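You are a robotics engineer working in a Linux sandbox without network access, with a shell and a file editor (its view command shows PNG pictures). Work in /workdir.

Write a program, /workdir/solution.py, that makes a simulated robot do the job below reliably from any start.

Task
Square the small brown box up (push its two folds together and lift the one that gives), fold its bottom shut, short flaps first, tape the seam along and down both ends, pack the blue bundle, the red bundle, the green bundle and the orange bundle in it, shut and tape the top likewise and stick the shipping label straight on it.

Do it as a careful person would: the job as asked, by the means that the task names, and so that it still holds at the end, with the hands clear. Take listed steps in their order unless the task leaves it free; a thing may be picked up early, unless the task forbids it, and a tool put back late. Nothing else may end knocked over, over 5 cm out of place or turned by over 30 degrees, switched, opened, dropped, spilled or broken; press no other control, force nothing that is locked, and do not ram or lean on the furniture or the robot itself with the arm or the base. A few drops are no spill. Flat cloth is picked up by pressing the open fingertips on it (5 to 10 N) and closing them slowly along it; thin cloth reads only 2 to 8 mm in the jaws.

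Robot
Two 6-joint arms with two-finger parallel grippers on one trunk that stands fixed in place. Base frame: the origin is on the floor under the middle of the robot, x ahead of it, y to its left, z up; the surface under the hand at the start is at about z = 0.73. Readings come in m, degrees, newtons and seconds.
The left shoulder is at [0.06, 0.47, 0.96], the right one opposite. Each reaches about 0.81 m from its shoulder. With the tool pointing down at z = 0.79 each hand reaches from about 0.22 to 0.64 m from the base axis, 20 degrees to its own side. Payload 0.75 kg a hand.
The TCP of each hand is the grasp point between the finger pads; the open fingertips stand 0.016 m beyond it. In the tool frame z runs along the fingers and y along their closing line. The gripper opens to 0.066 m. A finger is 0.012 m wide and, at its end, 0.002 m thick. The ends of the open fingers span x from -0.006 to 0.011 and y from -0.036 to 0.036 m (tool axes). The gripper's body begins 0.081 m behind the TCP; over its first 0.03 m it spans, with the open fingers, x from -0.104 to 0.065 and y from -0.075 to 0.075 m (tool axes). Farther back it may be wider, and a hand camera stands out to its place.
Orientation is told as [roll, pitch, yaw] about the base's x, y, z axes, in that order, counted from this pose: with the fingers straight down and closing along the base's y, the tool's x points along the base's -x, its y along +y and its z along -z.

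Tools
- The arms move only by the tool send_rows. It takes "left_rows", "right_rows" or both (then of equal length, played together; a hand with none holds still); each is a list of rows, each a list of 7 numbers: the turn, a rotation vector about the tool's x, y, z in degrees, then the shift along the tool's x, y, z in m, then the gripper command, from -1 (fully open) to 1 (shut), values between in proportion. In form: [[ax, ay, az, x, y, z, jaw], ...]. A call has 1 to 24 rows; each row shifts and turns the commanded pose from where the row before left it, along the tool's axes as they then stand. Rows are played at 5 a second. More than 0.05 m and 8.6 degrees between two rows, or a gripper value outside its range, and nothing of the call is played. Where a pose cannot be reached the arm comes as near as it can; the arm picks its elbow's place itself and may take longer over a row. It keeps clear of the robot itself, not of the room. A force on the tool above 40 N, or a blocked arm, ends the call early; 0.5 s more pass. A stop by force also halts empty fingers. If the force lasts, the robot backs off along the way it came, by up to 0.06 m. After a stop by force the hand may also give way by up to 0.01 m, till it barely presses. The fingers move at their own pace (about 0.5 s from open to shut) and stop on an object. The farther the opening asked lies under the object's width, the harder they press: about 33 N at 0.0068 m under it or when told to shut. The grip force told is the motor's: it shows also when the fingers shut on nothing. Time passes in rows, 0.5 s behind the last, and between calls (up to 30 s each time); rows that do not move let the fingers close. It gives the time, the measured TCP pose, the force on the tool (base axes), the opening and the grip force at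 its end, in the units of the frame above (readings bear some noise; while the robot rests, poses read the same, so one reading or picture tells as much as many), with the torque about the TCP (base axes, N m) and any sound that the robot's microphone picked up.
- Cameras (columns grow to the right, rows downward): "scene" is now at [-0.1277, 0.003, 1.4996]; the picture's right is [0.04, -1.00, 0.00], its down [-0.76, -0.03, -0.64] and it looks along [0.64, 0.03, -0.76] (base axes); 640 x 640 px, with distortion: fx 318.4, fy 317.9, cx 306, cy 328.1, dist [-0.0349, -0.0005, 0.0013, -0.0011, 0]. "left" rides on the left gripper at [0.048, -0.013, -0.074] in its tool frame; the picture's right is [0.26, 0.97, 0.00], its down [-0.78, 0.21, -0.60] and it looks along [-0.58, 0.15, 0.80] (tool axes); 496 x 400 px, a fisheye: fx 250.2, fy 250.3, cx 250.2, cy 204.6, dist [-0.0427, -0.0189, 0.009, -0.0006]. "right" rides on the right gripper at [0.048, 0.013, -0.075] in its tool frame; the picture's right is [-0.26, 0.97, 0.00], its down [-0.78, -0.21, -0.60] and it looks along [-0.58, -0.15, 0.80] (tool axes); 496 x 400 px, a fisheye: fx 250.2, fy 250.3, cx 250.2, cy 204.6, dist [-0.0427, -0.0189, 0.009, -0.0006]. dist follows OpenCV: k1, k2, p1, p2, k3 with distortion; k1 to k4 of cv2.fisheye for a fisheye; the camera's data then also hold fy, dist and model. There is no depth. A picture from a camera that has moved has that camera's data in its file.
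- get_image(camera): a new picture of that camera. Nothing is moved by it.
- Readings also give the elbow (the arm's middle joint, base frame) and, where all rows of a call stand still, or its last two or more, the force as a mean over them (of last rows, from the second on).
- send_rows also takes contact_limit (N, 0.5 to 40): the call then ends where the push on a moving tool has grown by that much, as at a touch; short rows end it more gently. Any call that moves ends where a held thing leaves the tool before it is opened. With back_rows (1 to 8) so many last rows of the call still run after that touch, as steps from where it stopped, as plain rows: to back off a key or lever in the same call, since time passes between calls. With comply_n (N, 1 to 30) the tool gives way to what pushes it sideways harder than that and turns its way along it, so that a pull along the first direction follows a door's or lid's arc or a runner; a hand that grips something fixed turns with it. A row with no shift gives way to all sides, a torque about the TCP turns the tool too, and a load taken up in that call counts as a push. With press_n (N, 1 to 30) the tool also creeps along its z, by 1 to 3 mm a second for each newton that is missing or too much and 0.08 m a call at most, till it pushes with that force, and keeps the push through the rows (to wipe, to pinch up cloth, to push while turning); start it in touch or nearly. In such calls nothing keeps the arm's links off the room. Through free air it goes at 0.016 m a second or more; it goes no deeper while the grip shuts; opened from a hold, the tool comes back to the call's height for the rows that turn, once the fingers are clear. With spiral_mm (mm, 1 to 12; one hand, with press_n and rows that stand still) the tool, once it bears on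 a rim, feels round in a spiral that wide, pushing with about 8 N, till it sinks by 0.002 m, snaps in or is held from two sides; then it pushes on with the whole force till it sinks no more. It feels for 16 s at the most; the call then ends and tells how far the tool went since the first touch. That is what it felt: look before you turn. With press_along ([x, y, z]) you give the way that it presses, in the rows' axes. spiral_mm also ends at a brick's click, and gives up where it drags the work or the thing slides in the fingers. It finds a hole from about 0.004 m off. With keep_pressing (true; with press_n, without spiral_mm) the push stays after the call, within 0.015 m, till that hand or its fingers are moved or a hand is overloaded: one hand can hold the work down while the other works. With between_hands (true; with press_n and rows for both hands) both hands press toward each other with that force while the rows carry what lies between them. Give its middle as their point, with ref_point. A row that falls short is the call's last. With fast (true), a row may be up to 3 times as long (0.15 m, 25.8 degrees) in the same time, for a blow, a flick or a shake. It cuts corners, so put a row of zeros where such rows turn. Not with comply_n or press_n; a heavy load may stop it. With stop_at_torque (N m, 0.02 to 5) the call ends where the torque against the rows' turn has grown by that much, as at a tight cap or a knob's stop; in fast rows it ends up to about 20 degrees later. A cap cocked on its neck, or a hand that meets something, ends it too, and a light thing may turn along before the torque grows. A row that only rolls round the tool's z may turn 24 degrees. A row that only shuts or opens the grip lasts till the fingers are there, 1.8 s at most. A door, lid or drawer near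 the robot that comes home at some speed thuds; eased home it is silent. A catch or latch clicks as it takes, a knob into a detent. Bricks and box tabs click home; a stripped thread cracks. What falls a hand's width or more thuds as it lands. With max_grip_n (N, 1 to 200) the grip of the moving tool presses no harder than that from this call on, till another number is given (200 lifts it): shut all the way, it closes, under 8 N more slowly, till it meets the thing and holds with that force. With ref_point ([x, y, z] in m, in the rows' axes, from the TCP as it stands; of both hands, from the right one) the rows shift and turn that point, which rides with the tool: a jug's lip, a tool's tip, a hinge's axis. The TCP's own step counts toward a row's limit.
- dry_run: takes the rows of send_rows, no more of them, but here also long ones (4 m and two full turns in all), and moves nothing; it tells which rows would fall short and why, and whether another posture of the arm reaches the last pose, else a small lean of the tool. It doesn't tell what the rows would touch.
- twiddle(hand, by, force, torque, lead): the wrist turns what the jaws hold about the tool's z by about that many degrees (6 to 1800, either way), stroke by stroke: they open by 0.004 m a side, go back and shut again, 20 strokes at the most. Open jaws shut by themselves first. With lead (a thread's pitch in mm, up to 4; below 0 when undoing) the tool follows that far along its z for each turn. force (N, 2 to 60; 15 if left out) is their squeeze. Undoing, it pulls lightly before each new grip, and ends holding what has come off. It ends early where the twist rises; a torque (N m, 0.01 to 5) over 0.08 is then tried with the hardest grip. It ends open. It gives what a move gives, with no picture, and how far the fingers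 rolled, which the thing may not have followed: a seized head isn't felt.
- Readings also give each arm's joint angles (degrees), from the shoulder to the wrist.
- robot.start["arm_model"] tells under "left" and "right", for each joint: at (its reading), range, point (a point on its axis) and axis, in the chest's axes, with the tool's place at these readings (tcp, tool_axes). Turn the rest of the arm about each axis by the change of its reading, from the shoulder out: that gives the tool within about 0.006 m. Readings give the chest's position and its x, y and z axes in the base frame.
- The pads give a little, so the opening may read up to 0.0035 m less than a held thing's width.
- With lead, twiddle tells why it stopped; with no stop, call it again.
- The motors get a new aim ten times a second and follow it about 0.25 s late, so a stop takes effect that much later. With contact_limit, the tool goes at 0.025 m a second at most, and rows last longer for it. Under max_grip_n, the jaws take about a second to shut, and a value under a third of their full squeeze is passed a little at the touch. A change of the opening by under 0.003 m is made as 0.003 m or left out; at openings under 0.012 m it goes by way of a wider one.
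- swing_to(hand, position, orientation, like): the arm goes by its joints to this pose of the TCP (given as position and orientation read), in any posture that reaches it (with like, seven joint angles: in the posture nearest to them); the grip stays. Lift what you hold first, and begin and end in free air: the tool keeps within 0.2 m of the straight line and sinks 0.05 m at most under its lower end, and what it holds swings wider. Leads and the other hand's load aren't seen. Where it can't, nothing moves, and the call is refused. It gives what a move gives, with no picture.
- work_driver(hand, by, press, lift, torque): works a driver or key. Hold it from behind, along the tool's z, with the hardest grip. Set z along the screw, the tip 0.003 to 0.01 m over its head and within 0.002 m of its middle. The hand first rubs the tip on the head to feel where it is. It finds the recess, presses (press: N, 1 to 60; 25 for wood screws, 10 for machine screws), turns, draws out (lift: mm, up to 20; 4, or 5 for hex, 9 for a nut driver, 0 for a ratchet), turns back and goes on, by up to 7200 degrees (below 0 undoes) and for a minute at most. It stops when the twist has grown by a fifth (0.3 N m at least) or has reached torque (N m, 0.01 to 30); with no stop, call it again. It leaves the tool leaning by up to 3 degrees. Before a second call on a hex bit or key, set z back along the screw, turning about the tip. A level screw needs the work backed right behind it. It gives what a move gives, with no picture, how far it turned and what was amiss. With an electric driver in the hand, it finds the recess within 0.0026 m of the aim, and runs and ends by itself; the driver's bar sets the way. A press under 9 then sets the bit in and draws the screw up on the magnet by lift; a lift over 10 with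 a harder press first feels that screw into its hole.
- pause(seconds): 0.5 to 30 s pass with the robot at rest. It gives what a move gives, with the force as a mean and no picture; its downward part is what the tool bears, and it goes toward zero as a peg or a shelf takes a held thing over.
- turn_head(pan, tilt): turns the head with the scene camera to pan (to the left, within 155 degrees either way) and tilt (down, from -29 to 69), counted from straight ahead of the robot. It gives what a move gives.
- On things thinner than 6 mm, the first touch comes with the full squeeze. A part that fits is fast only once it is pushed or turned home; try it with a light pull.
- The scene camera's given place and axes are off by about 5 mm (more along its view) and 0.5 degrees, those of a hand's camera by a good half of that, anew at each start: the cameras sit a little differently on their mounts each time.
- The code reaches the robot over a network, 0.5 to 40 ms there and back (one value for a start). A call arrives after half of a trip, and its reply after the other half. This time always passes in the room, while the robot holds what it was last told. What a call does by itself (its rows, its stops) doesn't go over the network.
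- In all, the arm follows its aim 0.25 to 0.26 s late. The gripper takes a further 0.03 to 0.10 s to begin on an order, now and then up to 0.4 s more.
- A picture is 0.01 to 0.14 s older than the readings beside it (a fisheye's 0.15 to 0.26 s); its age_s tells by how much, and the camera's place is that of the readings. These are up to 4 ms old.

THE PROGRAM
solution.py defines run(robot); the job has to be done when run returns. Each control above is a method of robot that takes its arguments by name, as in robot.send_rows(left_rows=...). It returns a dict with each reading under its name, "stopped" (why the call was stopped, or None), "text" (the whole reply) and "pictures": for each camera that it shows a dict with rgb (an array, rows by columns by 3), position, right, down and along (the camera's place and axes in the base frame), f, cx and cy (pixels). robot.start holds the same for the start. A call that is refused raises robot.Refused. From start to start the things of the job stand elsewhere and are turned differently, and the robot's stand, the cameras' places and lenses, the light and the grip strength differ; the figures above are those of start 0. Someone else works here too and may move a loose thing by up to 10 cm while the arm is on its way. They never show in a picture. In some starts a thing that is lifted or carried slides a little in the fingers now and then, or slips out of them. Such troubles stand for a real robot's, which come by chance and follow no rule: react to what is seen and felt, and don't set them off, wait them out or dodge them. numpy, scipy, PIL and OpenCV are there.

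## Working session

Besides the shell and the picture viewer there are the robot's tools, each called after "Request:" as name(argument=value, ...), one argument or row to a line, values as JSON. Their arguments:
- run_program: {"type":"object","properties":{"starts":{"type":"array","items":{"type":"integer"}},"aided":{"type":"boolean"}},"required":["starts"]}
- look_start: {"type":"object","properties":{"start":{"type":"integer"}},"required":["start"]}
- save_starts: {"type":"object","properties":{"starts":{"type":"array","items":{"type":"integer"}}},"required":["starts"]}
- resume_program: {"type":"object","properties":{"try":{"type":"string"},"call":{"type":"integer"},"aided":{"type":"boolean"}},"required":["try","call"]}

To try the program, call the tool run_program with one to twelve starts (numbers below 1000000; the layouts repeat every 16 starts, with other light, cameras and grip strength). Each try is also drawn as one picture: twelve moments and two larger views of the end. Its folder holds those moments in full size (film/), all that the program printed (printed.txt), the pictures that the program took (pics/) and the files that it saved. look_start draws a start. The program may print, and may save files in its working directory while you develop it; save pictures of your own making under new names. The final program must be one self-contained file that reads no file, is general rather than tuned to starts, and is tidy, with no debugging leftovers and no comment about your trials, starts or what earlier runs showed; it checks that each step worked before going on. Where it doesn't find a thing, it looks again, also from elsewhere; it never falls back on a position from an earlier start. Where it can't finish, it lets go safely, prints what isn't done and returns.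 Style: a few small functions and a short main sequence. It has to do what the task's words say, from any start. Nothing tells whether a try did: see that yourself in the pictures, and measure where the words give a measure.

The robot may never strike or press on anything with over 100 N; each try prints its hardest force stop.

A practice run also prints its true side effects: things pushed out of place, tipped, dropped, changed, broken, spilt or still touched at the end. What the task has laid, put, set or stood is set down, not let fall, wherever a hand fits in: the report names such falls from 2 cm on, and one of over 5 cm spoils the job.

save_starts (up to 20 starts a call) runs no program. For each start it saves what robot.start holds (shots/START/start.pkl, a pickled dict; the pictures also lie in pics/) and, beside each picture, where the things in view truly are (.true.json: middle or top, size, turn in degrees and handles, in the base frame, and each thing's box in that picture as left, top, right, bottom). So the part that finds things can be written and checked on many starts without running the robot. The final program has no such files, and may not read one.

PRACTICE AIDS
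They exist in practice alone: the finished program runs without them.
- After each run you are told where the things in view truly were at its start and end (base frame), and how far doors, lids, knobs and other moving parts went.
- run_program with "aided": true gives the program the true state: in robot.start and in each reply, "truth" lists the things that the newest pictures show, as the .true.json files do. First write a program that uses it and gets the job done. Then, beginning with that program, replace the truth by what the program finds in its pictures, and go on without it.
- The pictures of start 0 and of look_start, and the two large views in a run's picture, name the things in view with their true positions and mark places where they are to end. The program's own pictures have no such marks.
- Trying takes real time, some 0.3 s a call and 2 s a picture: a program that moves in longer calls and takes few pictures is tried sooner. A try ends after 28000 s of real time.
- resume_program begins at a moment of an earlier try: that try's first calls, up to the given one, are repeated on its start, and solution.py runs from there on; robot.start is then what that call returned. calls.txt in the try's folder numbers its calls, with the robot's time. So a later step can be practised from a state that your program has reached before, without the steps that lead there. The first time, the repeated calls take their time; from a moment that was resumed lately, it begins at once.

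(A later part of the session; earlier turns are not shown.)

View /tmp/m.png

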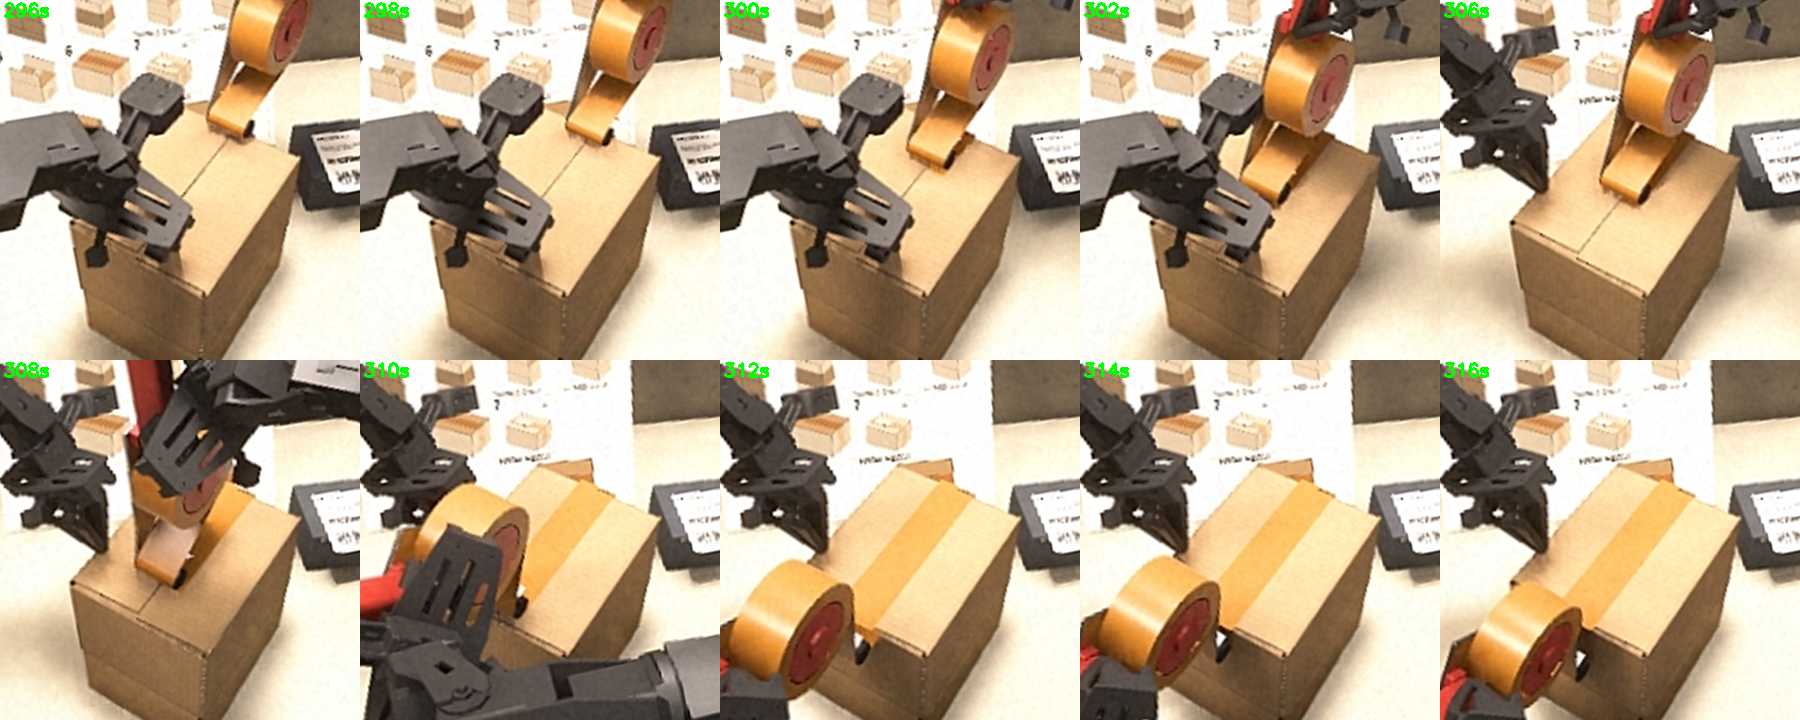

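```bash
cd /workdir; ls; ls dev
```

```text
__pycache__
dev
pics
runs
shots
solution.py
start0
base.py
box.py
build.sh
cam.py
crop.py
dev2.py
devtools.py
e10.py
e11.py
e12.py
e13.py
e14.py
e15.py
e16.py
e17.py
e18.py
e19.py
e2.py
e20.py
e21.py
e22.py
e23.py
e24.py
e3.py
e4.py
e5.py
e6.py
e7.py
e8.py
e9.py
explore1.py
fake.py
last.sh
layouts.py
mont.py
motion.py
off.py
see.py
see.sh
steps.py
t_kin.py
turn_ok.py
```

```bash
cd /workdir; cat dev/base.py dev/motion.py
```

```text
import numpy as np
import cv2
from scipy.spatial.transform import Rotation as Rot

HANDS = ("left", "right")
DOWN = np.diag([-1.0, 1.0, -1.0])
X, Y, Z = np.eye(3)


def unit(v):
    v = np.asarray(v, float)
    return v / np.linalg.norm(v)


def rot(axis, deg):
    return Rot.from_rotvec(unit(axis) * np.radians(deg)).as_matrix()


def pose(p=(0, 0, 0), R=None):
    T = np.eye(4)
    T[:3, 3] = p
    if R is not None:
        T[:3, :3] = R
    return T


def inv(T):
    return pose(-T[:3, :3].T @ T[:3, 3], T[:3, :3].T)


def at(T, p):
    return np.asarray(p, float) @ T[:3, :3].T + T[:3, 3]


def shifted(T, d):
    return pose(T[:3, 3] + d, T[:3, :3])


def rpy(o):
    return Rot.from_euler("xyz", o, degrees=True).as_matrix() @ DOWN


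def angles(R):
    return Rot.from_matrix(R @ DOWN).as_euler("xyz", degrees=True)


def rotvec(R):
    return Rot.from_matrix(R).as_rotvec()


def aim(z, x=None, y=None):
    """Tool axes with the fingers along z and the x or y axis as near as can be to the one given."""
    z = unit(z)
    x = np.cross(y, z) if x is None else np.asarray(x, float) - z * np.dot(x, z)
    x = unit(x)
    return np.column_stack([x, np.cross(z, x), z])


def blend(A, B, s):
    turn = Rot.from_rotvec(s * rotvec(A[:3, :3].T @ B[:3, :3])).as_matrix()
    return pose(A[:3, 3] + s * (B[:3, 3] - A[:3, 3]), A[:3, :3] @ turn)


def gap(A, B):
    return np.linalg.norm(A[:3, 3] - B[:3, 3]), np.degrees(np.linalg.norm(rotvec(A[:3, :3].T @ B[:3, :3])))


UPPER, FORE, HAND_LENGTH, KINK = np.hypot(0.3, 0.06), 0.3, 0.2, np.degrees(np.arctan2(0.06, 0.3))
LIMITS = np.array([[-175, 175], [-104, 70], [20, 178], [-175, 175], [-105, 126], [-175, 175]], float)
SIDE = {"left": -1, "right": 1}


def shoulder(h):
    return np.array([0.06, -0.47 * SIDE[h], 0.96])


def links(h, q):
    """Points and axes of the six joints, and the tool's pose, at these joint angles."""
    s = SIDE[h]
    R1 = rot(Z, s * q[0])
    R2 = R1 @ rot(Y, q[1])
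    elbow = shoulder(h) + R2 @ [0.06, 0, 0.3]
    R3 = R2 @ rot(Y, q[2])
    wrist = elbow + FORE * R3[:, 2]
    R4 = R3 @ rot(Z, s * q[3])
    R5 = R4 @ rot(Y, q[4])
    R6 = R5 @ rot(Z, s * q[5])
    points = np.array([shoulder(h), shoulder(h), elbow, wrist, wrist, wrist])
    axes = np.array([s * Z, R1[:, 1], R1[:, 1], s * R3[:, 2], R4[:, 1], s * R5[:, 2]])
    return points, axes, pose(wrist + HAND_LENGTH * R6[:, 2], R6)


def postures(h, T):
    """Joint angles with the elbow up that put the tool at T: the two ways of the wrist."""
    s = SIDE[h]
    w = T[:3, 3] - HAND_LENGTH * T[:3, 2] - shoulder(h)
    d = np.linalg.norm(w)
    c = (d * d - UPPER ** 2 - FORE ** 2) / (2 * UPPER * FORE)
    if abs(c) >= 1:
        return []
    bend = np.arccos(c)
    lean = np.arctan2(np.hypot(w[0], w[1]), w[2]) - np.arctan2(FORE * np.sin(bend), UPPER + FORE * c)
    q1, q2, q3 = np.degrees(np.arctan2(w[1], w[0])), np.degrees(lean) - KINK, np.degrees(bend) + KINK
    M = (rot(Z, q1) @ rot(Y, q2 + q3)).T @ T[:3, :3]
    a, b, g = np.degrees([np.arctan2(M[1, 2], M[0, 2]), np.arccos(np.clip(M[2, 2], -1, 1)), np.arctan2(M[2, 1], -M[2, 0])])
    return [np.array([s * q1, q2, q3, wrap(s * (a + k)), sign * b, wrap(s * (g + k))]) for k, sign in ((0, 1), (180, -1))]


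def wrap(deg, period=360.0):
    return (deg + period / 2) % period - period / 2


MOST_LEAD = np.array([2.5, 1.0, 1.0, 1.5, 1.2, 1.0])
GIVE = np.array([0.73, 0.22, 0.25, 1.2, 0.6, 2.5])


class Failed(Exception):
    """A step that could not be done."""


def weight(h, q):
    """The moment of the arm's own weight about each joint, in units of its own."""
    points, axes, T = links(h, q)
    masses = ((0.9, points[2], 1), (1.0, points[3], 2), (1.2, points[3] + 0.1 * T[:3, 2], 5))
    return sum(m * np.einsum("ij,ij->i", np.cross(c - points, -Z), axes) * (np.arange(6) <= last) for m, c, last in masses)


def lag(h, q, way):
    """How far each joint comes to rest behind its command, after moving this way."""
    g = weight(h, q)
    return way * np.array([0.3, 0.08 + 0.55 * abs(g[1]), 0.46, 0.17, 0.14, 0.28]) - g * [0, 1.03, 0.85, 4.2, 3.5, 0]


def along(way, s):
    i = min(int(s), len(way) - 2)
    return blend(way[i], way[i + 1], s - i)


def branch(h, way, near=None):
    """The degrees left to the joints' limits along a way, and the posture to begin it in."""
    path = [along(way, s) for s in np.linspace(0, len(way) - 1, 6 * len(way) - 5)] if len(way) > 1 else way
    found = [postures(h, T) for T in path]
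    if not all(found):
        return -99.0, None
    ranked = []
    for first in found[0]:
        qs = [first]
        for options in found[1:]:
            qs.append(min((qs[-1] + wrap(q - qs[-1]) for q in options), key=lambda q: np.abs(q - qs[-1]).sum()))
        room = np.minimum(qs - LIMITS[:, 0], LIMITS[:, 1] - qs).min()
        ranked.append((min(room, 12) - (0 if near is None else np.abs(first - near).sum() / 500), room, first))
    return max(ranked, key=lambda b: b[0])[1:]


class Arm:
    def __init__(self, name):
        self.name = name
        self.jaw = self.told_jaw = -1.0
        self.load = np.zeros(3)
        self.way, self.trim, self.lead, self.offset = np.zeros((4, 6))
        self.q = self.goal = self.told = None

    def true(self, q):
        return links(self.name, q + self.offset)[2]

    def solve(self, T, near):
        found = postures(self.name, T)
        if not found:
            raise Failed(f"the {self.name} hand does not reach {np.round(T[:3, 3], 3)}")
        return min((q - self.offset for q in found), key=lambda q: np.abs(q - near).sum())

    def follow(self, path):
        qs = [self.q]
        for T in path:
            qs.append(self.solve(T, qs[-1]))
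        return np.array(qs[1:])

    def commands(self, path):
        """The poses to command for a path, with the joints' friction, sag and give under the load allowed for."""
        qs, told = self.follow(path), [self.told]
        points, axes, T = links(self.name, qs[-1])
        lead = self.trim + GIVE * np.einsum("ij,ij->i", np.cross(T[:3, 3] - points, self.load), axes)
        for i, q in enumerate(qs, 1):
            self.way, self.q = np.clip(self.way + (q - self.q) / 0.2, -1, 1), q
            told.append(links(self.name, q + lag(self.name, q, self.way) + self.lead + (lead - self.lead) * i / len(qs))[2])
        self.goal, self.told, self.lead = path[-1], told[-1], lead
        return told

    def reset(self, q, goal, told):
        self.q, self.goal, self.told = q, goal, told
        self.trim, self.lead, self.load = np.zeros(6), np.zeros(6), np.zeros(3)


def row(A, B, jaw):
    step = inv(A) @ B
    return [*map(float, np.degrees(rotvec(step[:3, :3]))), *map(float, step[:3, 3]), float(jaw)]


class Rig:
    """The robot with what its hands were last told."""

    def __init__(self, robot):
        self.robot = robot
        self.read = dict(robot.start)
        self.arm = {h: Arm(h) for h in HANDS}

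    def call(self, name, **args):
        reply = getattr(self.robot, name)(**args)
        if name != "dry_run":
            self.read.update(reply)
        return reply

    def reading(self, h):
        return pose(self.read[h + "_position"], rpy(self.read[h + "_orientation"]))

    def joints(self, h):
        coarse = np.delete(self.read[h + "_joint angles"], 2)
        fine = [q for q in postures(h, self.reading(h)) if np.abs(q - coarse).max() < 0.5]
        return fine[0] if fine else coarse

    def pose(self, h):
        return self.arm[h].true(self.joints(h))

    def goal(self, h):
        return self.arm[h].goal

    def force(self, h):
        return np.array(self.read[h + "_contact_force"])

    def opening(self, h):
        return self.read[h + "_opening"]

    def picture(self, camera):
        return self.call("get_image", camera=camera)["pictures"][camera]

    def swing(self, h, T, near=None):
        """Goes to T by the joints, through free air; this also makes the commanded pose known."""
        arm = self.arm[h]
        q = arm.solve(T, self.joints(h) if near is None else near)
        arm.way = np.clip((q - self.joints(h)) / 2, -1, 1)
        arm.reset(q, T, links(h, q + lag(h, q, arm.way))[2])
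        return self.call("swing_to", hand=h, position=arm.told[:3, 3].tolist(), orientation=angles(arm.told[:3, :3]).tolist(),
                         like=np.insert(q, 2, 0).tolist())["stopped"]

    def enter(self, h, way):
        """Swings to the first pose of a way, in the posture that can follow all of it."""
        room, q = branch(h, way, self.joints(h))
        if room < 0:
            raise Failed(f"the {h} arm cannot follow its way")
        return self.swing(h, way[0], q)

    def play(self, paths, **options):
        """Sends rows that take the hands through the poses of their paths; tells why it stopped, if it did."""
        told = {h: self.arm[h].commands(path) for h, path in paths.items()}
        sizes = np.max([[np.max(np.divide(gap(A, B), [0.048, 8.3])) for A, B in zip(t, t[1:])] for t in told.values()], axis=0)
        marks = np.concatenate([[0]] + [i + np.linspace(0, 1, int(size) + 2)[1:] for i, size in enumerate(sizes)])
        jaws = {h: np.linspace(self.arm[h].told_jaw, self.arm[h].jaw, len(marks)) for h in paths}
        for first in range(0, len(marks) - 1, 24):
            line = {h: [along(t, s) for s in marks[first:first + 25]] for h, t in told.items()}
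            rows = {h + "_rows": list(map(row, poses, poses[1:], jaws[h][first + 1:])) for h, poses in line.items()}
            reply = self.call("send_rows", **rows, **options)
            stopped = reply["stopped"] or ("out of reach" if "out of reach" in reply["text"] else None)
            for h in paths:
                self.arm[h].told_jaw = self.arm[h].jaw
                if stopped:
                    self.halted(h, line[h] if "row's line" in stopped else None)
            if stopped:
                return stopped
        return None

    def halted(self, h, line):
        arm, q = self.arm[h], self.joints(h)
        now = links(h, q + lag(h, q, 0))[2]
        if line:
            marks = [blend(A, B, s) for A, B in zip(line, line[1:]) for s in np.linspace(0, 1, 40)]
            now = min(marks, key=lambda T: np.dot(gap(T, now), [1, 0.001]))
        arm.reset(q, self.pose(h), now)

    def move(self, speed=0.18, spin=35.0, options=None, **ways):
        """Takes the hands through their waypoints together."""
        ways = {h: [self.goal(h)] + (list(w) if isinstance(w, list) else [w]) for h, w in ways.items()}
        legs = max(len(w) for w in ways.values()) - 1
        ways = {h: w + [w[-1]] * (legs + 1 - len(w)) for h, w in ways.items()}
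        marks = np.linspace(0, legs, legs * max(1, 24 // legs) + 1)
        cost = np.full(len(marks) - 1, 1e-6)
        for h, w in ways.items():
            path = [along(w, s) for s in marks]
            turns = np.abs(np.diff(self.arm[h].follow(path), axis=0)).max(axis=1)
            cost = np.max([cost, turns / 60, *(np.array([gap(A, B) for A, B in zip(path, path[1:])]) / [speed, spin]).T], axis=0)
        clock = np.concatenate([[0], np.cumsum(cost)])
        where = np.interp(np.linspace(0, clock[-1], int(np.ceil(clock[-1] * 5)) + 1)[1:], clock, marks)
        return self.play({h: [along(w, s) for s in where] for h, w in ways.items()}, **(options or {}))

    def settle(self, *hands, within=0.0015, tries=3):
        """Trims the joints till the hands, in free air, rest at their goals."""
        for _ in range(tries):
            off = [h for h in hands if np.dot(gap(self.pose(h), self.goal(h)), [1, 0.001]) > within]
            if not off:
                return
            for h in off:
                arm = self.arm[h]
                miss = arm.q - self.joints(h)
                arm.way = np.where(np.abs(miss) > 0.12, np.clip(arm.way + np.sign(miss), -1, 1), arm.way)
                arm.trim = np.clip(arm.trim + 0.8 * miss, -3, 3)
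            self.play({h: [self.goal(h)] for h in off})

    def insist(self, *hands, gain=0.8):
        """Makes up for the joints' give under a load, from the next move on."""
        for h in hands:
            arm = self.arm[h]
            arm.trim = np.clip(arm.trim + gain * (arm.q - self.joints(h)), -MOST_LEAD, MOST_LEAD)

    def relax(self, *hands):
        for h in hands:
            self.arm[h].trim, self.arm[h].load = np.zeros(6), np.zeros(3)

    def grip(self, force=200, **jaws):
        for h, jaw in jaws.items():
            self.arm[h].jaw = self.arm[h].told_jaw = jaw
        rows = {h + "_rows": [[0.0] * 6 + [float(jaw)]] for h, jaw in jaws.items()}
        for _ in range(2):
            self.call("send_rows", max_grip_n=force, **rows)
```

```bash
cd /workdir; cat dev/steps.py dev/dev2.py dev/devtools.py dev/e24.py dev/build.sh
```

```text
TABLE, CARD, FLAP = 0.73, 0.0035, 0.082
HALF = np.array([0.11, 0.0825, 0.061])
SHORT, LONG = 0, 1
LID = HALF[2] + CARD / 2
ROLLER, ROLLER_RADIUS = np.array([0.140, -0.050, 0]), 0.0115


def flap_point(kind, side, angle, out, along_hinge=0.0, lift=CARD / 2):
    """A point of an upper flap's outer face in the box's frame, this far out from its hinge."""
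    a, n = np.radians(angle), side * np.eye(3)[kind]
    hinge = n * (HALF[kind] + CARD / 2) + Z * (0.061 if kind == LONG else 0.057) + along_hinge * np.eye(3)[1 - kind]
    return hinge + out * (Z * np.cos(a) - n * np.sin(a)) + lift * (n * np.cos(a) + Z * np.sin(a))


def tip(p, R):
    return pose(np.asarray(p, float) - 0.016 * R[:, 2], R)


def leaning(toward, deg):
    """The fingers' direction when the hand leans this far from upright toward a level direction."""
    return -unit(toward) * np.sin(np.radians(deg)) - Z * np.cos(np.radians(deg))


def jaw_for(opening):
    return float(np.clip(1 - opening / 0.033, -1, 1))


def easiest(h, ways, enough=10):
    """The first of these ways that leaves the arm's joints enough room, or else the roomiest."""
    tried = []
    for way in ways:
        tried.append((branch(h, way)[0], way))
        if tried[-1][0] >= enough:
            break
    return max(tried, key=lambda t: t[0])[1]


def on_flap(box, kind, side, angle, lean, opening, out, flip=1, aside=0, along_hinge=0.0):
    """The tool with the pad of its outer finger on a flap."""
    n = side * box[:3, kind]
    R = rot(n, aside) @ aim(leaning(n, lean), y=n * flip)
    return pose(at(box, flap_point(kind, side, angle, out, along_hinge)) - R @ [0.003, flip * opening / 2, 0.016], R)


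def flap_way(h, box, kind, side, steps, along_hinge=0.0):
    def way(flip, aside):
        poses = [on_flap(box, kind, side, *step, flip, aside, along_hinge) for step in steps]
        return [shifted(poses[0], 0.05 * Z)] + poses
    return easiest(h, (way(flip, aside) for aside in (0, 10, -10, 20, -20, 30, -30) for flip in (1, -1)))


def park(rig, *hands):
    for h in hands or HANDS:
        rig.swing(h, pose([0.33, -0.33 * SIDE[h], 1.07], DOWN), np.array([27, -11, 104, 0, 87, 27]))


def rise(rig, height, *hands):
    rig.relax(*hands)
    rig.move(speed=0.08, **{h: shifted(rig.goal(h), height * Z) for h in hands})


def fold(rig, box, kind, sides, steps):
    """Folds flaps in, each with the hand that it is given to."""
    ways = {h: flap_way(h, box, kind, side, steps) for h, side in sides.items()}
    rig.grip(**{h: jaw_for(steps[0][2]) for h in ways})
    for h, way in ways.items():
        rig.enter(h, way)
    for i, (angle, _, opening, _) in enumerate(steps, 1):
        for h, side in sides.items():
            rig.arm[h].jaw = jaw_for(opening)
            rig.arm[h].load = FLAP_FORCE[kind] * np.clip(angle / 15, 0, 1) * leaning(side * box[:3, kind], 90 - angle)
        rig.move(speed=0.05, **{h: way[i] for h, way in ways.items()})
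        note(rig, str(angle) + str([np.round(rig.arm[h].trim, 1) for h in ways]))
        if angle < 80:
            rig.insist(*ways, gain=0.5)
    return ways


FLAP_FORCE = (4.5, 7.0)
LONG_FOLD = [(a, lean, 0.034, 0.06) for a, lean in ((-10, 15), (3, 20), (10, 23), (18, 26), (28, 28), (38, 32), (50, 36), (62, 40))] + [
    (70, 40, 0.025, 0.056), (80, 38, 0.016, 0.052), (88, 36, 0.012, 0.05), (97, 36, 0.012, 0.05)]


def gun_at(box, x, z, tilt):
    """The gun with its roller over the seam, x from the middle and z over the lid, leaning ahead by tilt."""
    R = rot(Y, tilt) @ np.column_stack([-Z, -X, Y])
    return box @ pose([x, 0, LID + z] - R @ ROLLER, R)

def locate(r,expect=None,cam='scene'):
    "true box as an upright frame with X to the left"
    if expect is not None and type(r.robot).__name__=='Fake': return expect
    B,th=box_truth(truth(r,cam)); x=B[:3,0]*np.sign(B[1,0]) ; x[2]=0
    return pose(B[:3,3],aim(Z,x=x))
def note(r,tag=''):
    try: boxshow(r,tag)
    except Exception as e: print(tag,'no box',e)
def roller(r,box,tag=''):
    t=truth(r)
    if 'red tape gun' in t:
        G=inv(box)@r.pose('right')@gun_held(r,t); print('      roller',np.round((at(G,ROLLER)-[0,0,LID])*1000),'tilt',round(np.degrees(np.arctan2(-G[0,0],-G[2,0]))),end='') if 0 else None
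        tag+=f" roller {np.round((at(G,ROLLER)-[0,0,LID])*1000)} tilt {np.degrees(np.arctan2(-G[0,0],-G[2,0])):.0f}"
    try: boxshow(r,tag,None)
    except Exception as e: print(tag,'no box')
def take_gun(r):
    r.grip(right=-1); r.swing('right',P([0.40,-0.50,0.95])); r.settle('right'); G=gun_lying(truth(r,'right'))
    T=G@pose([-.046,-.017,-.004],rot(Y,-42)@rot(Z,180)@DOWN)
    r.swing('right',shifted(T,[0,0,0.07]),np.array([0,20,140,160,40,0])); r.move(right=T,speed=0.06); r.settle('right')
    r.grip(right=1); r.move(right=shifted(T,[0,0,0.07]),speed=0.05); r.call('pause',seconds=1); H=gun_held(r,truth(r,'right'))
    r.move(right=shifted(T,[0.03,0,0.28])); return G,H

_note=note
def note(r,tag=''): _note(r,tag.split('[')[0])

import pickle, os, time, sys, builtins, glob
np.set_printoptions(precision=4, suppress=True, linewidth=200)
def print(*a):
    with open('out.txt', 'a') as f: builtins.print(*a, file=f)
_call, _play = Rig.call, Rig.play
def _dump(self):
    e = getattr(self, '_entry', None)
    if e is None: return
    e['arm'] = {h: dict(self.arm[h].__dict__) for h in HANDS}
    e['mem'] = pickle.dumps(getattr(self, 'mem', None))
    with open('log.pkl', 'ab') as f: pickle.dump(e, f)
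    self._entry = None
def _logged(self, name, **args):
    _dump(self)
    reply = _call(self, name, **args)
    self.n = getattr(self, 'n', 0) + 1
    e = dict(n=self.n, name=name, args=args, read={k: v for k, v in self.read.items() if k not in ('pictures', 'arm_model')})
    if name == 'get_image': e['pic'] = reply['pictures'][args['camera']]; e['camera'] = args['camera']
    self._entry = e
    if reply['stopped']: print('   STOP', self.n, reply['stopped'][:95])
    if 'sound' in reply.get('text', '') or 'heard' in reply.get('text', ''): print('   SOUND', self.n, [l for l in reply['text'].split('\n') if 'sound' in l or 'heard' in l])
    for l in reply.get('text', '').split('\n'):
        if 'out of reach' in l or 'leant' in l or 'slid' in l: print('   NOTE', self.n, l.replace('approached as far as the arm can','')[:150])
    if not ((reply['stopped'] or 'out of reach' in reply['text']) and name == 'send_rows'): _dump(self)
    return reply
def _played(self, *a, **k):
    out = _play(self, *a, **k); _dump(self); return out
Rig.call, Rig.play = _logged, _played
def show(r, tag='', hands=HANDS):
    for h in hands:
        T = r.pose(h); e = np.round((T[:3,3]-r.goal(h)[:3,3])*1000).astype(int)
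        print(f"[{getattr(r,'n',0)}] {tag} {h[0]} p={np.round(T[:3,3],3)} err={e} {gap(T,r.goal(h))[1]:.1f}d F={np.round(r.force(h)).astype(int)} o={r.opening(h)} q={np.round(r.joints(h)).astype(int)}")
def truth(r, look='scene'):
    if look: r.picture(look)
    return {t['name'].replace('small brown box ', ''): t for t in r.read.get('truth', [])}
def brief(t):
    a = sorted((''.join(w[0] for w in k.split()[:2]).replace('bb','Bb').replace('bt','Bt').replace('bw','Bw'), round(v['now'])) for k, v in t.items() if 'now' in v)
    print('   truth', ' '.join(f'{k}{v}' for k, v in a), [(v['centre'], v['yaw'], v.get('tilt')) for k, v in t.items() if k == 'small brown box'])
def P(p, o=(0, 0, 0)): return pose(p, rpy(o))
def tip(p, R): return pose(np.asarray(p, float) - 0.016 * R[:, 2], R)
def resume(robot, run, n):
    r = Rig(robot)
    f = open(glob.glob(f'/workdir/runs/{run}*/log.pkl')[0], 'rb')
    while True:
        e = pickle.load(f)
        with open('log.pkl', 'ab') as g: pickle.dump({k: v for k, v in e.items() if k != 'pic'}, g)
        if e['n'] == n: break
    for h in HANDS: r.arm[h].__dict__.update(e['arm'][h]); r.arm[h].told_jaw=r.arm[h].jaw
    r.n, r.mem = n, pickle.loads(e['mem'])
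    r.read = {**e['read'], **robot.start}
    return r
def begin(robot):
    r = Rig(robot)
    for h in HANDS: r.swing(h, P([0.33, -0.33 * SIDE[h], 1.05]))
    return r
def lean(h, a, b=0):
    s = SIDE[h]; return rot(Y, b) @ aim([0, s*np.sin(np.radians(a)), -np.cos(np.radians(a))], x=[0, -s, 0])
def camera_at(h, c, target, up=Z):
    s=SIDE[h]
    C=pose([0.048,0.013*s,-0.0745], Rot.from_matrix(np.array([[-0.26*s,0.97,0],[-0.78,-0.21*s,-0.6],[-0.58,-0.15*s,0.8]]).T).as_matrix())
    a=unit(np.array(target)-c); W=aim(a,y=up)
    return pose(c,W)@inv(C)
def best_camera(r,h,c,target):
    a=unit(np.array(target)-c); u0=unit(np.cross(a,[0.3,0.2,0.9])); best=None
    for k in range(0,360,10):
        T=camera_at(h,np.array(c),target,rot(a,k)@u0)
        for q in postures(h,T):
            m=np.minimum(q-LIMITS[:,0],LIMITS[:,1]-q).min()
            cost=np.abs(q-r.joints(h)).sum()+(1000 if m<8 else 0)
            if best is None or cost<best[0]: best=(cost,T,q)
    return best
def peek(r,h,c,target):
    b=best_camera(r,h,c,target)
    if b is None or b[0]>1000: print('no view',c); return {}
    try: r.swing(h,b[1],b[2])
    except r.robot.Refused as e: print('refused',str(e)[:100]); return {}
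    r.settle(h); r.call('pause',seconds=0.5); return truth(r,h)
ROLLER=np.array([0.140,-0.050,0])
def gun_lying(t):
    g=t['red tape gun']; return pose(g['centre'],rot(Z,g['yaw'])@rot(Y,g['tilt']))
def gun_held(r,t,sign=-1):
    if type(r.robot).__name__=='Fake': return np.array([[.7141,0,.7,.0292],[0,-1,0,-.016],[.7,0,-.7141,.0302],[0,0,0,1]])
    g=t['red tape gun']; T=r.pose('right'); y=sign*T[:3,1]; d=np.array(g['centre'])-g['handles'][0]
    x=unit(d-y*(d@y)); return inv(T)@pose(g['centre'],np.column_stack([x,y,np.cross(x,y)]))
def gun_at(p,t,tilt):
    "gun pose with the roller axis at p, travelling along t, leaning by tilt towards t"
    t=unit(t); k=np.cross(Z,t); R=rot(k,tilt)@np.column_stack([-Z,-t,k])
    return pose(np.array(p)-R@ROLLER,R)
def gunshow(r,tag='',cam='scene'):
    t=truth(r,cam)
    if 'red tape gun' not in t: print(tag,'no gun'); return t
    G=r.pose('right')@gun_held(r,t); g=t['red tape gun']
    e=np.round((r.pose('right')[:3,3]-r.goal('right')[:3,3])*1000).astype(int)
    print(f"[{r.n}] {tag} roller={np.round(at(G,ROLLER),3)} nose={np.round(G[:3,0],2)} err={e} F={np.round(r.force('right')).astype(int)} o={r.opening('right')}", [ (k,v['centre'],v.get('size')) for k,v in t.items() if 'tape' in k and 'gun' not in k or 'strip' in k])
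    return t
def box_truth(t):
    th=t['left wall']['now'] if 'left wall' in t else t['right wall']['now'] if 'right wall' in t else 180-t['back wall']['now']
    c,s=np.cos(np.radians(th)),np.sin(np.radians(th)); d=np.array([-c,s,0]); o=np.array([s,c,0])
    W={'front':np.array([0,-.08425,0]),'back':np.array([-.165*c,-.0825+.165*s+.00175,0]),'left':np.array([.11,-.0825,0])+.0825*d+.00175*o,'right':np.array([-.11,-.0825,0])+.0825*d-.00175*o}
    A=[];Q=[]
    for k,v in t.items():
        w=k.split()
        if k=='small brown box': A.append(W['front']); Q.append(v['centre'])
        elif w[0] in W and w[-1]=='wall': A.append(W[w[0]]); Q.append(v['centre'])
        elif w[0] in W and w[-1]=='flap': A.append(W[w[0]]+Z*(1 if w[1]=='top' else -1)*(.061 if w[0] in ('front','back') else .057)); Q.append(v['pivot'])
    A,Q=np.array(A),np.array(Q); R=Rot.align_vectors(Q-Q.mean(0),A-A.mean(0))[0].as_matrix()
    return pose(Q.mean(0)+R@([-.0825*c,0,0]-A.mean(0)),R),th
def boxshow(r,tag='',cam='scene'):
    t=truth(r,cam); B,th=box_truth(t)
    a=sorted((''.join(w[0] for w in k.split()[:2]).replace('bb','Bb').replace('bt','Bt'), round(v['now'])) for k, v in t.items() if 'flap' in k)
    print(f"[{r.n}] {tag} box={np.round(B[:3,3],3)} az={np.degrees(np.arctan2(B[1,0],B[0,0])):.0f} Z={np.round(B[:3,2],2)} th={th}",' '.join(f'{k}{v}' for k,v in a),'|',*[f"{h[0]}{np.round((r.pose(h)[:3,3]-r.goal(h)[:3,3])*1000).astype(int)}" for h in HANDS])
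    return B,th,t
def carry(r,B0,way,grips,**k):
    dense=[along([B0]+way,s) for s in np.linspace(0,len(way),8*len(way)+1)[1:]]
    return r.move(**{h:[T@G for T in dense] for h,G in grips.items()},**k)
def push(B,kind,side,end,ang,lean,flip,out=0.06,hinge=0.0,aside=0):
    n=side*B[:3,kind]; R=rot(n,aside)@aim(-n*np.sin(np.radians(lean))-Z*np.cos(np.radians(lean)),x=-n*flip)
    return tip(at(B,flap_point(kind,side,end,ang,out,hinge)),R)
def best(h,ways,near=None):
    return max(ways,key=lambda w:min(branch(h,w)[0],10))
def park(r,*hands):
    for h in hands or HANDS: r.swing(h,P([0.33, -0.33 * SIDE[h], 1.07]),np.array([27,-11,104,0,87,27]))
def padpush(B,kind,side,end,ang,lean,flip,half,out=0.065,hinge=0.0,aside=0,deep=0.0):
    n=side*B[:3,kind]; R=rot(n,aside)@aim(-n*np.sin(np.radians(lean))-Z*np.cos(np.radians(lean)),y=n*flip)
    return pose(at(B,flap_point(kind,side,end,ang,out,hinge,CARD/2-deep))-R@[0.003,flip*half,0.016],R)
def run(robot):
    r = resume(robot,'044',288); H=r.mem['H']; box=r.mem['box']; d=box[:3,0]
    def go(*pts,speed=0.04,load=None):
        if load is not None: r.arm['right'].load=box[:3,:3]@[load[0],0,load[1]]
        r.move(right=[gun_at(box,*p)@inv(H) for p in pts],speed=speed,spin=20); roller(r,box,str(pts[-1])+str(load)+str(np.round(r.force('right'))))
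    go((-.128,-.054,-10),load=(9,0),speed=0.008); go((-.128,-.01,-10)); go((-.128,-.008,-10),load=(0,0),speed=0.004)
    go((-.128,.017,-10),(-.104,.017,-10)); go((-.104,.0115,-10),load=(1,-9),speed=0.01)
    go((-.06,.0115,-10)); go((0.0,.0115,-10))
    rise(r,0.05,'left')
    def way(flip,k):
        R=rot(box[:3,1],k)@aim(leaning(-box[:3,1],27),y=flip*box[:3,1])
        return [tip(at(box,[x,-0.07,LID+z]),R) for x,z in ((0.085,0.04),(0.05,0.02),(0.05,0))]
    w=easiest('left',(way(f,k) for k in (10,15,20) for f in (-1,1)))
    r.arm['left'].jaw=0.8; r.move(left=w,speed=0.06); r.arm['left'].load=-14*Z; r.move(left=w[-1]); note(r)
    go((.05,.0115,15)); go((.105,.0115,50)); go((.132,.0115,66)); go((.128,-.01,66),load=(-9,-1),speed=0.02); go((.128,-.055,66))
#!/bin/bash
# usage: build.sh part1 part2 ... (names in dev/)
cd /workdir/dev; cat $(for p in "$@"; do echo $p.py; done) > ../solution.py; python3 -m py_compile ../solution.py
```

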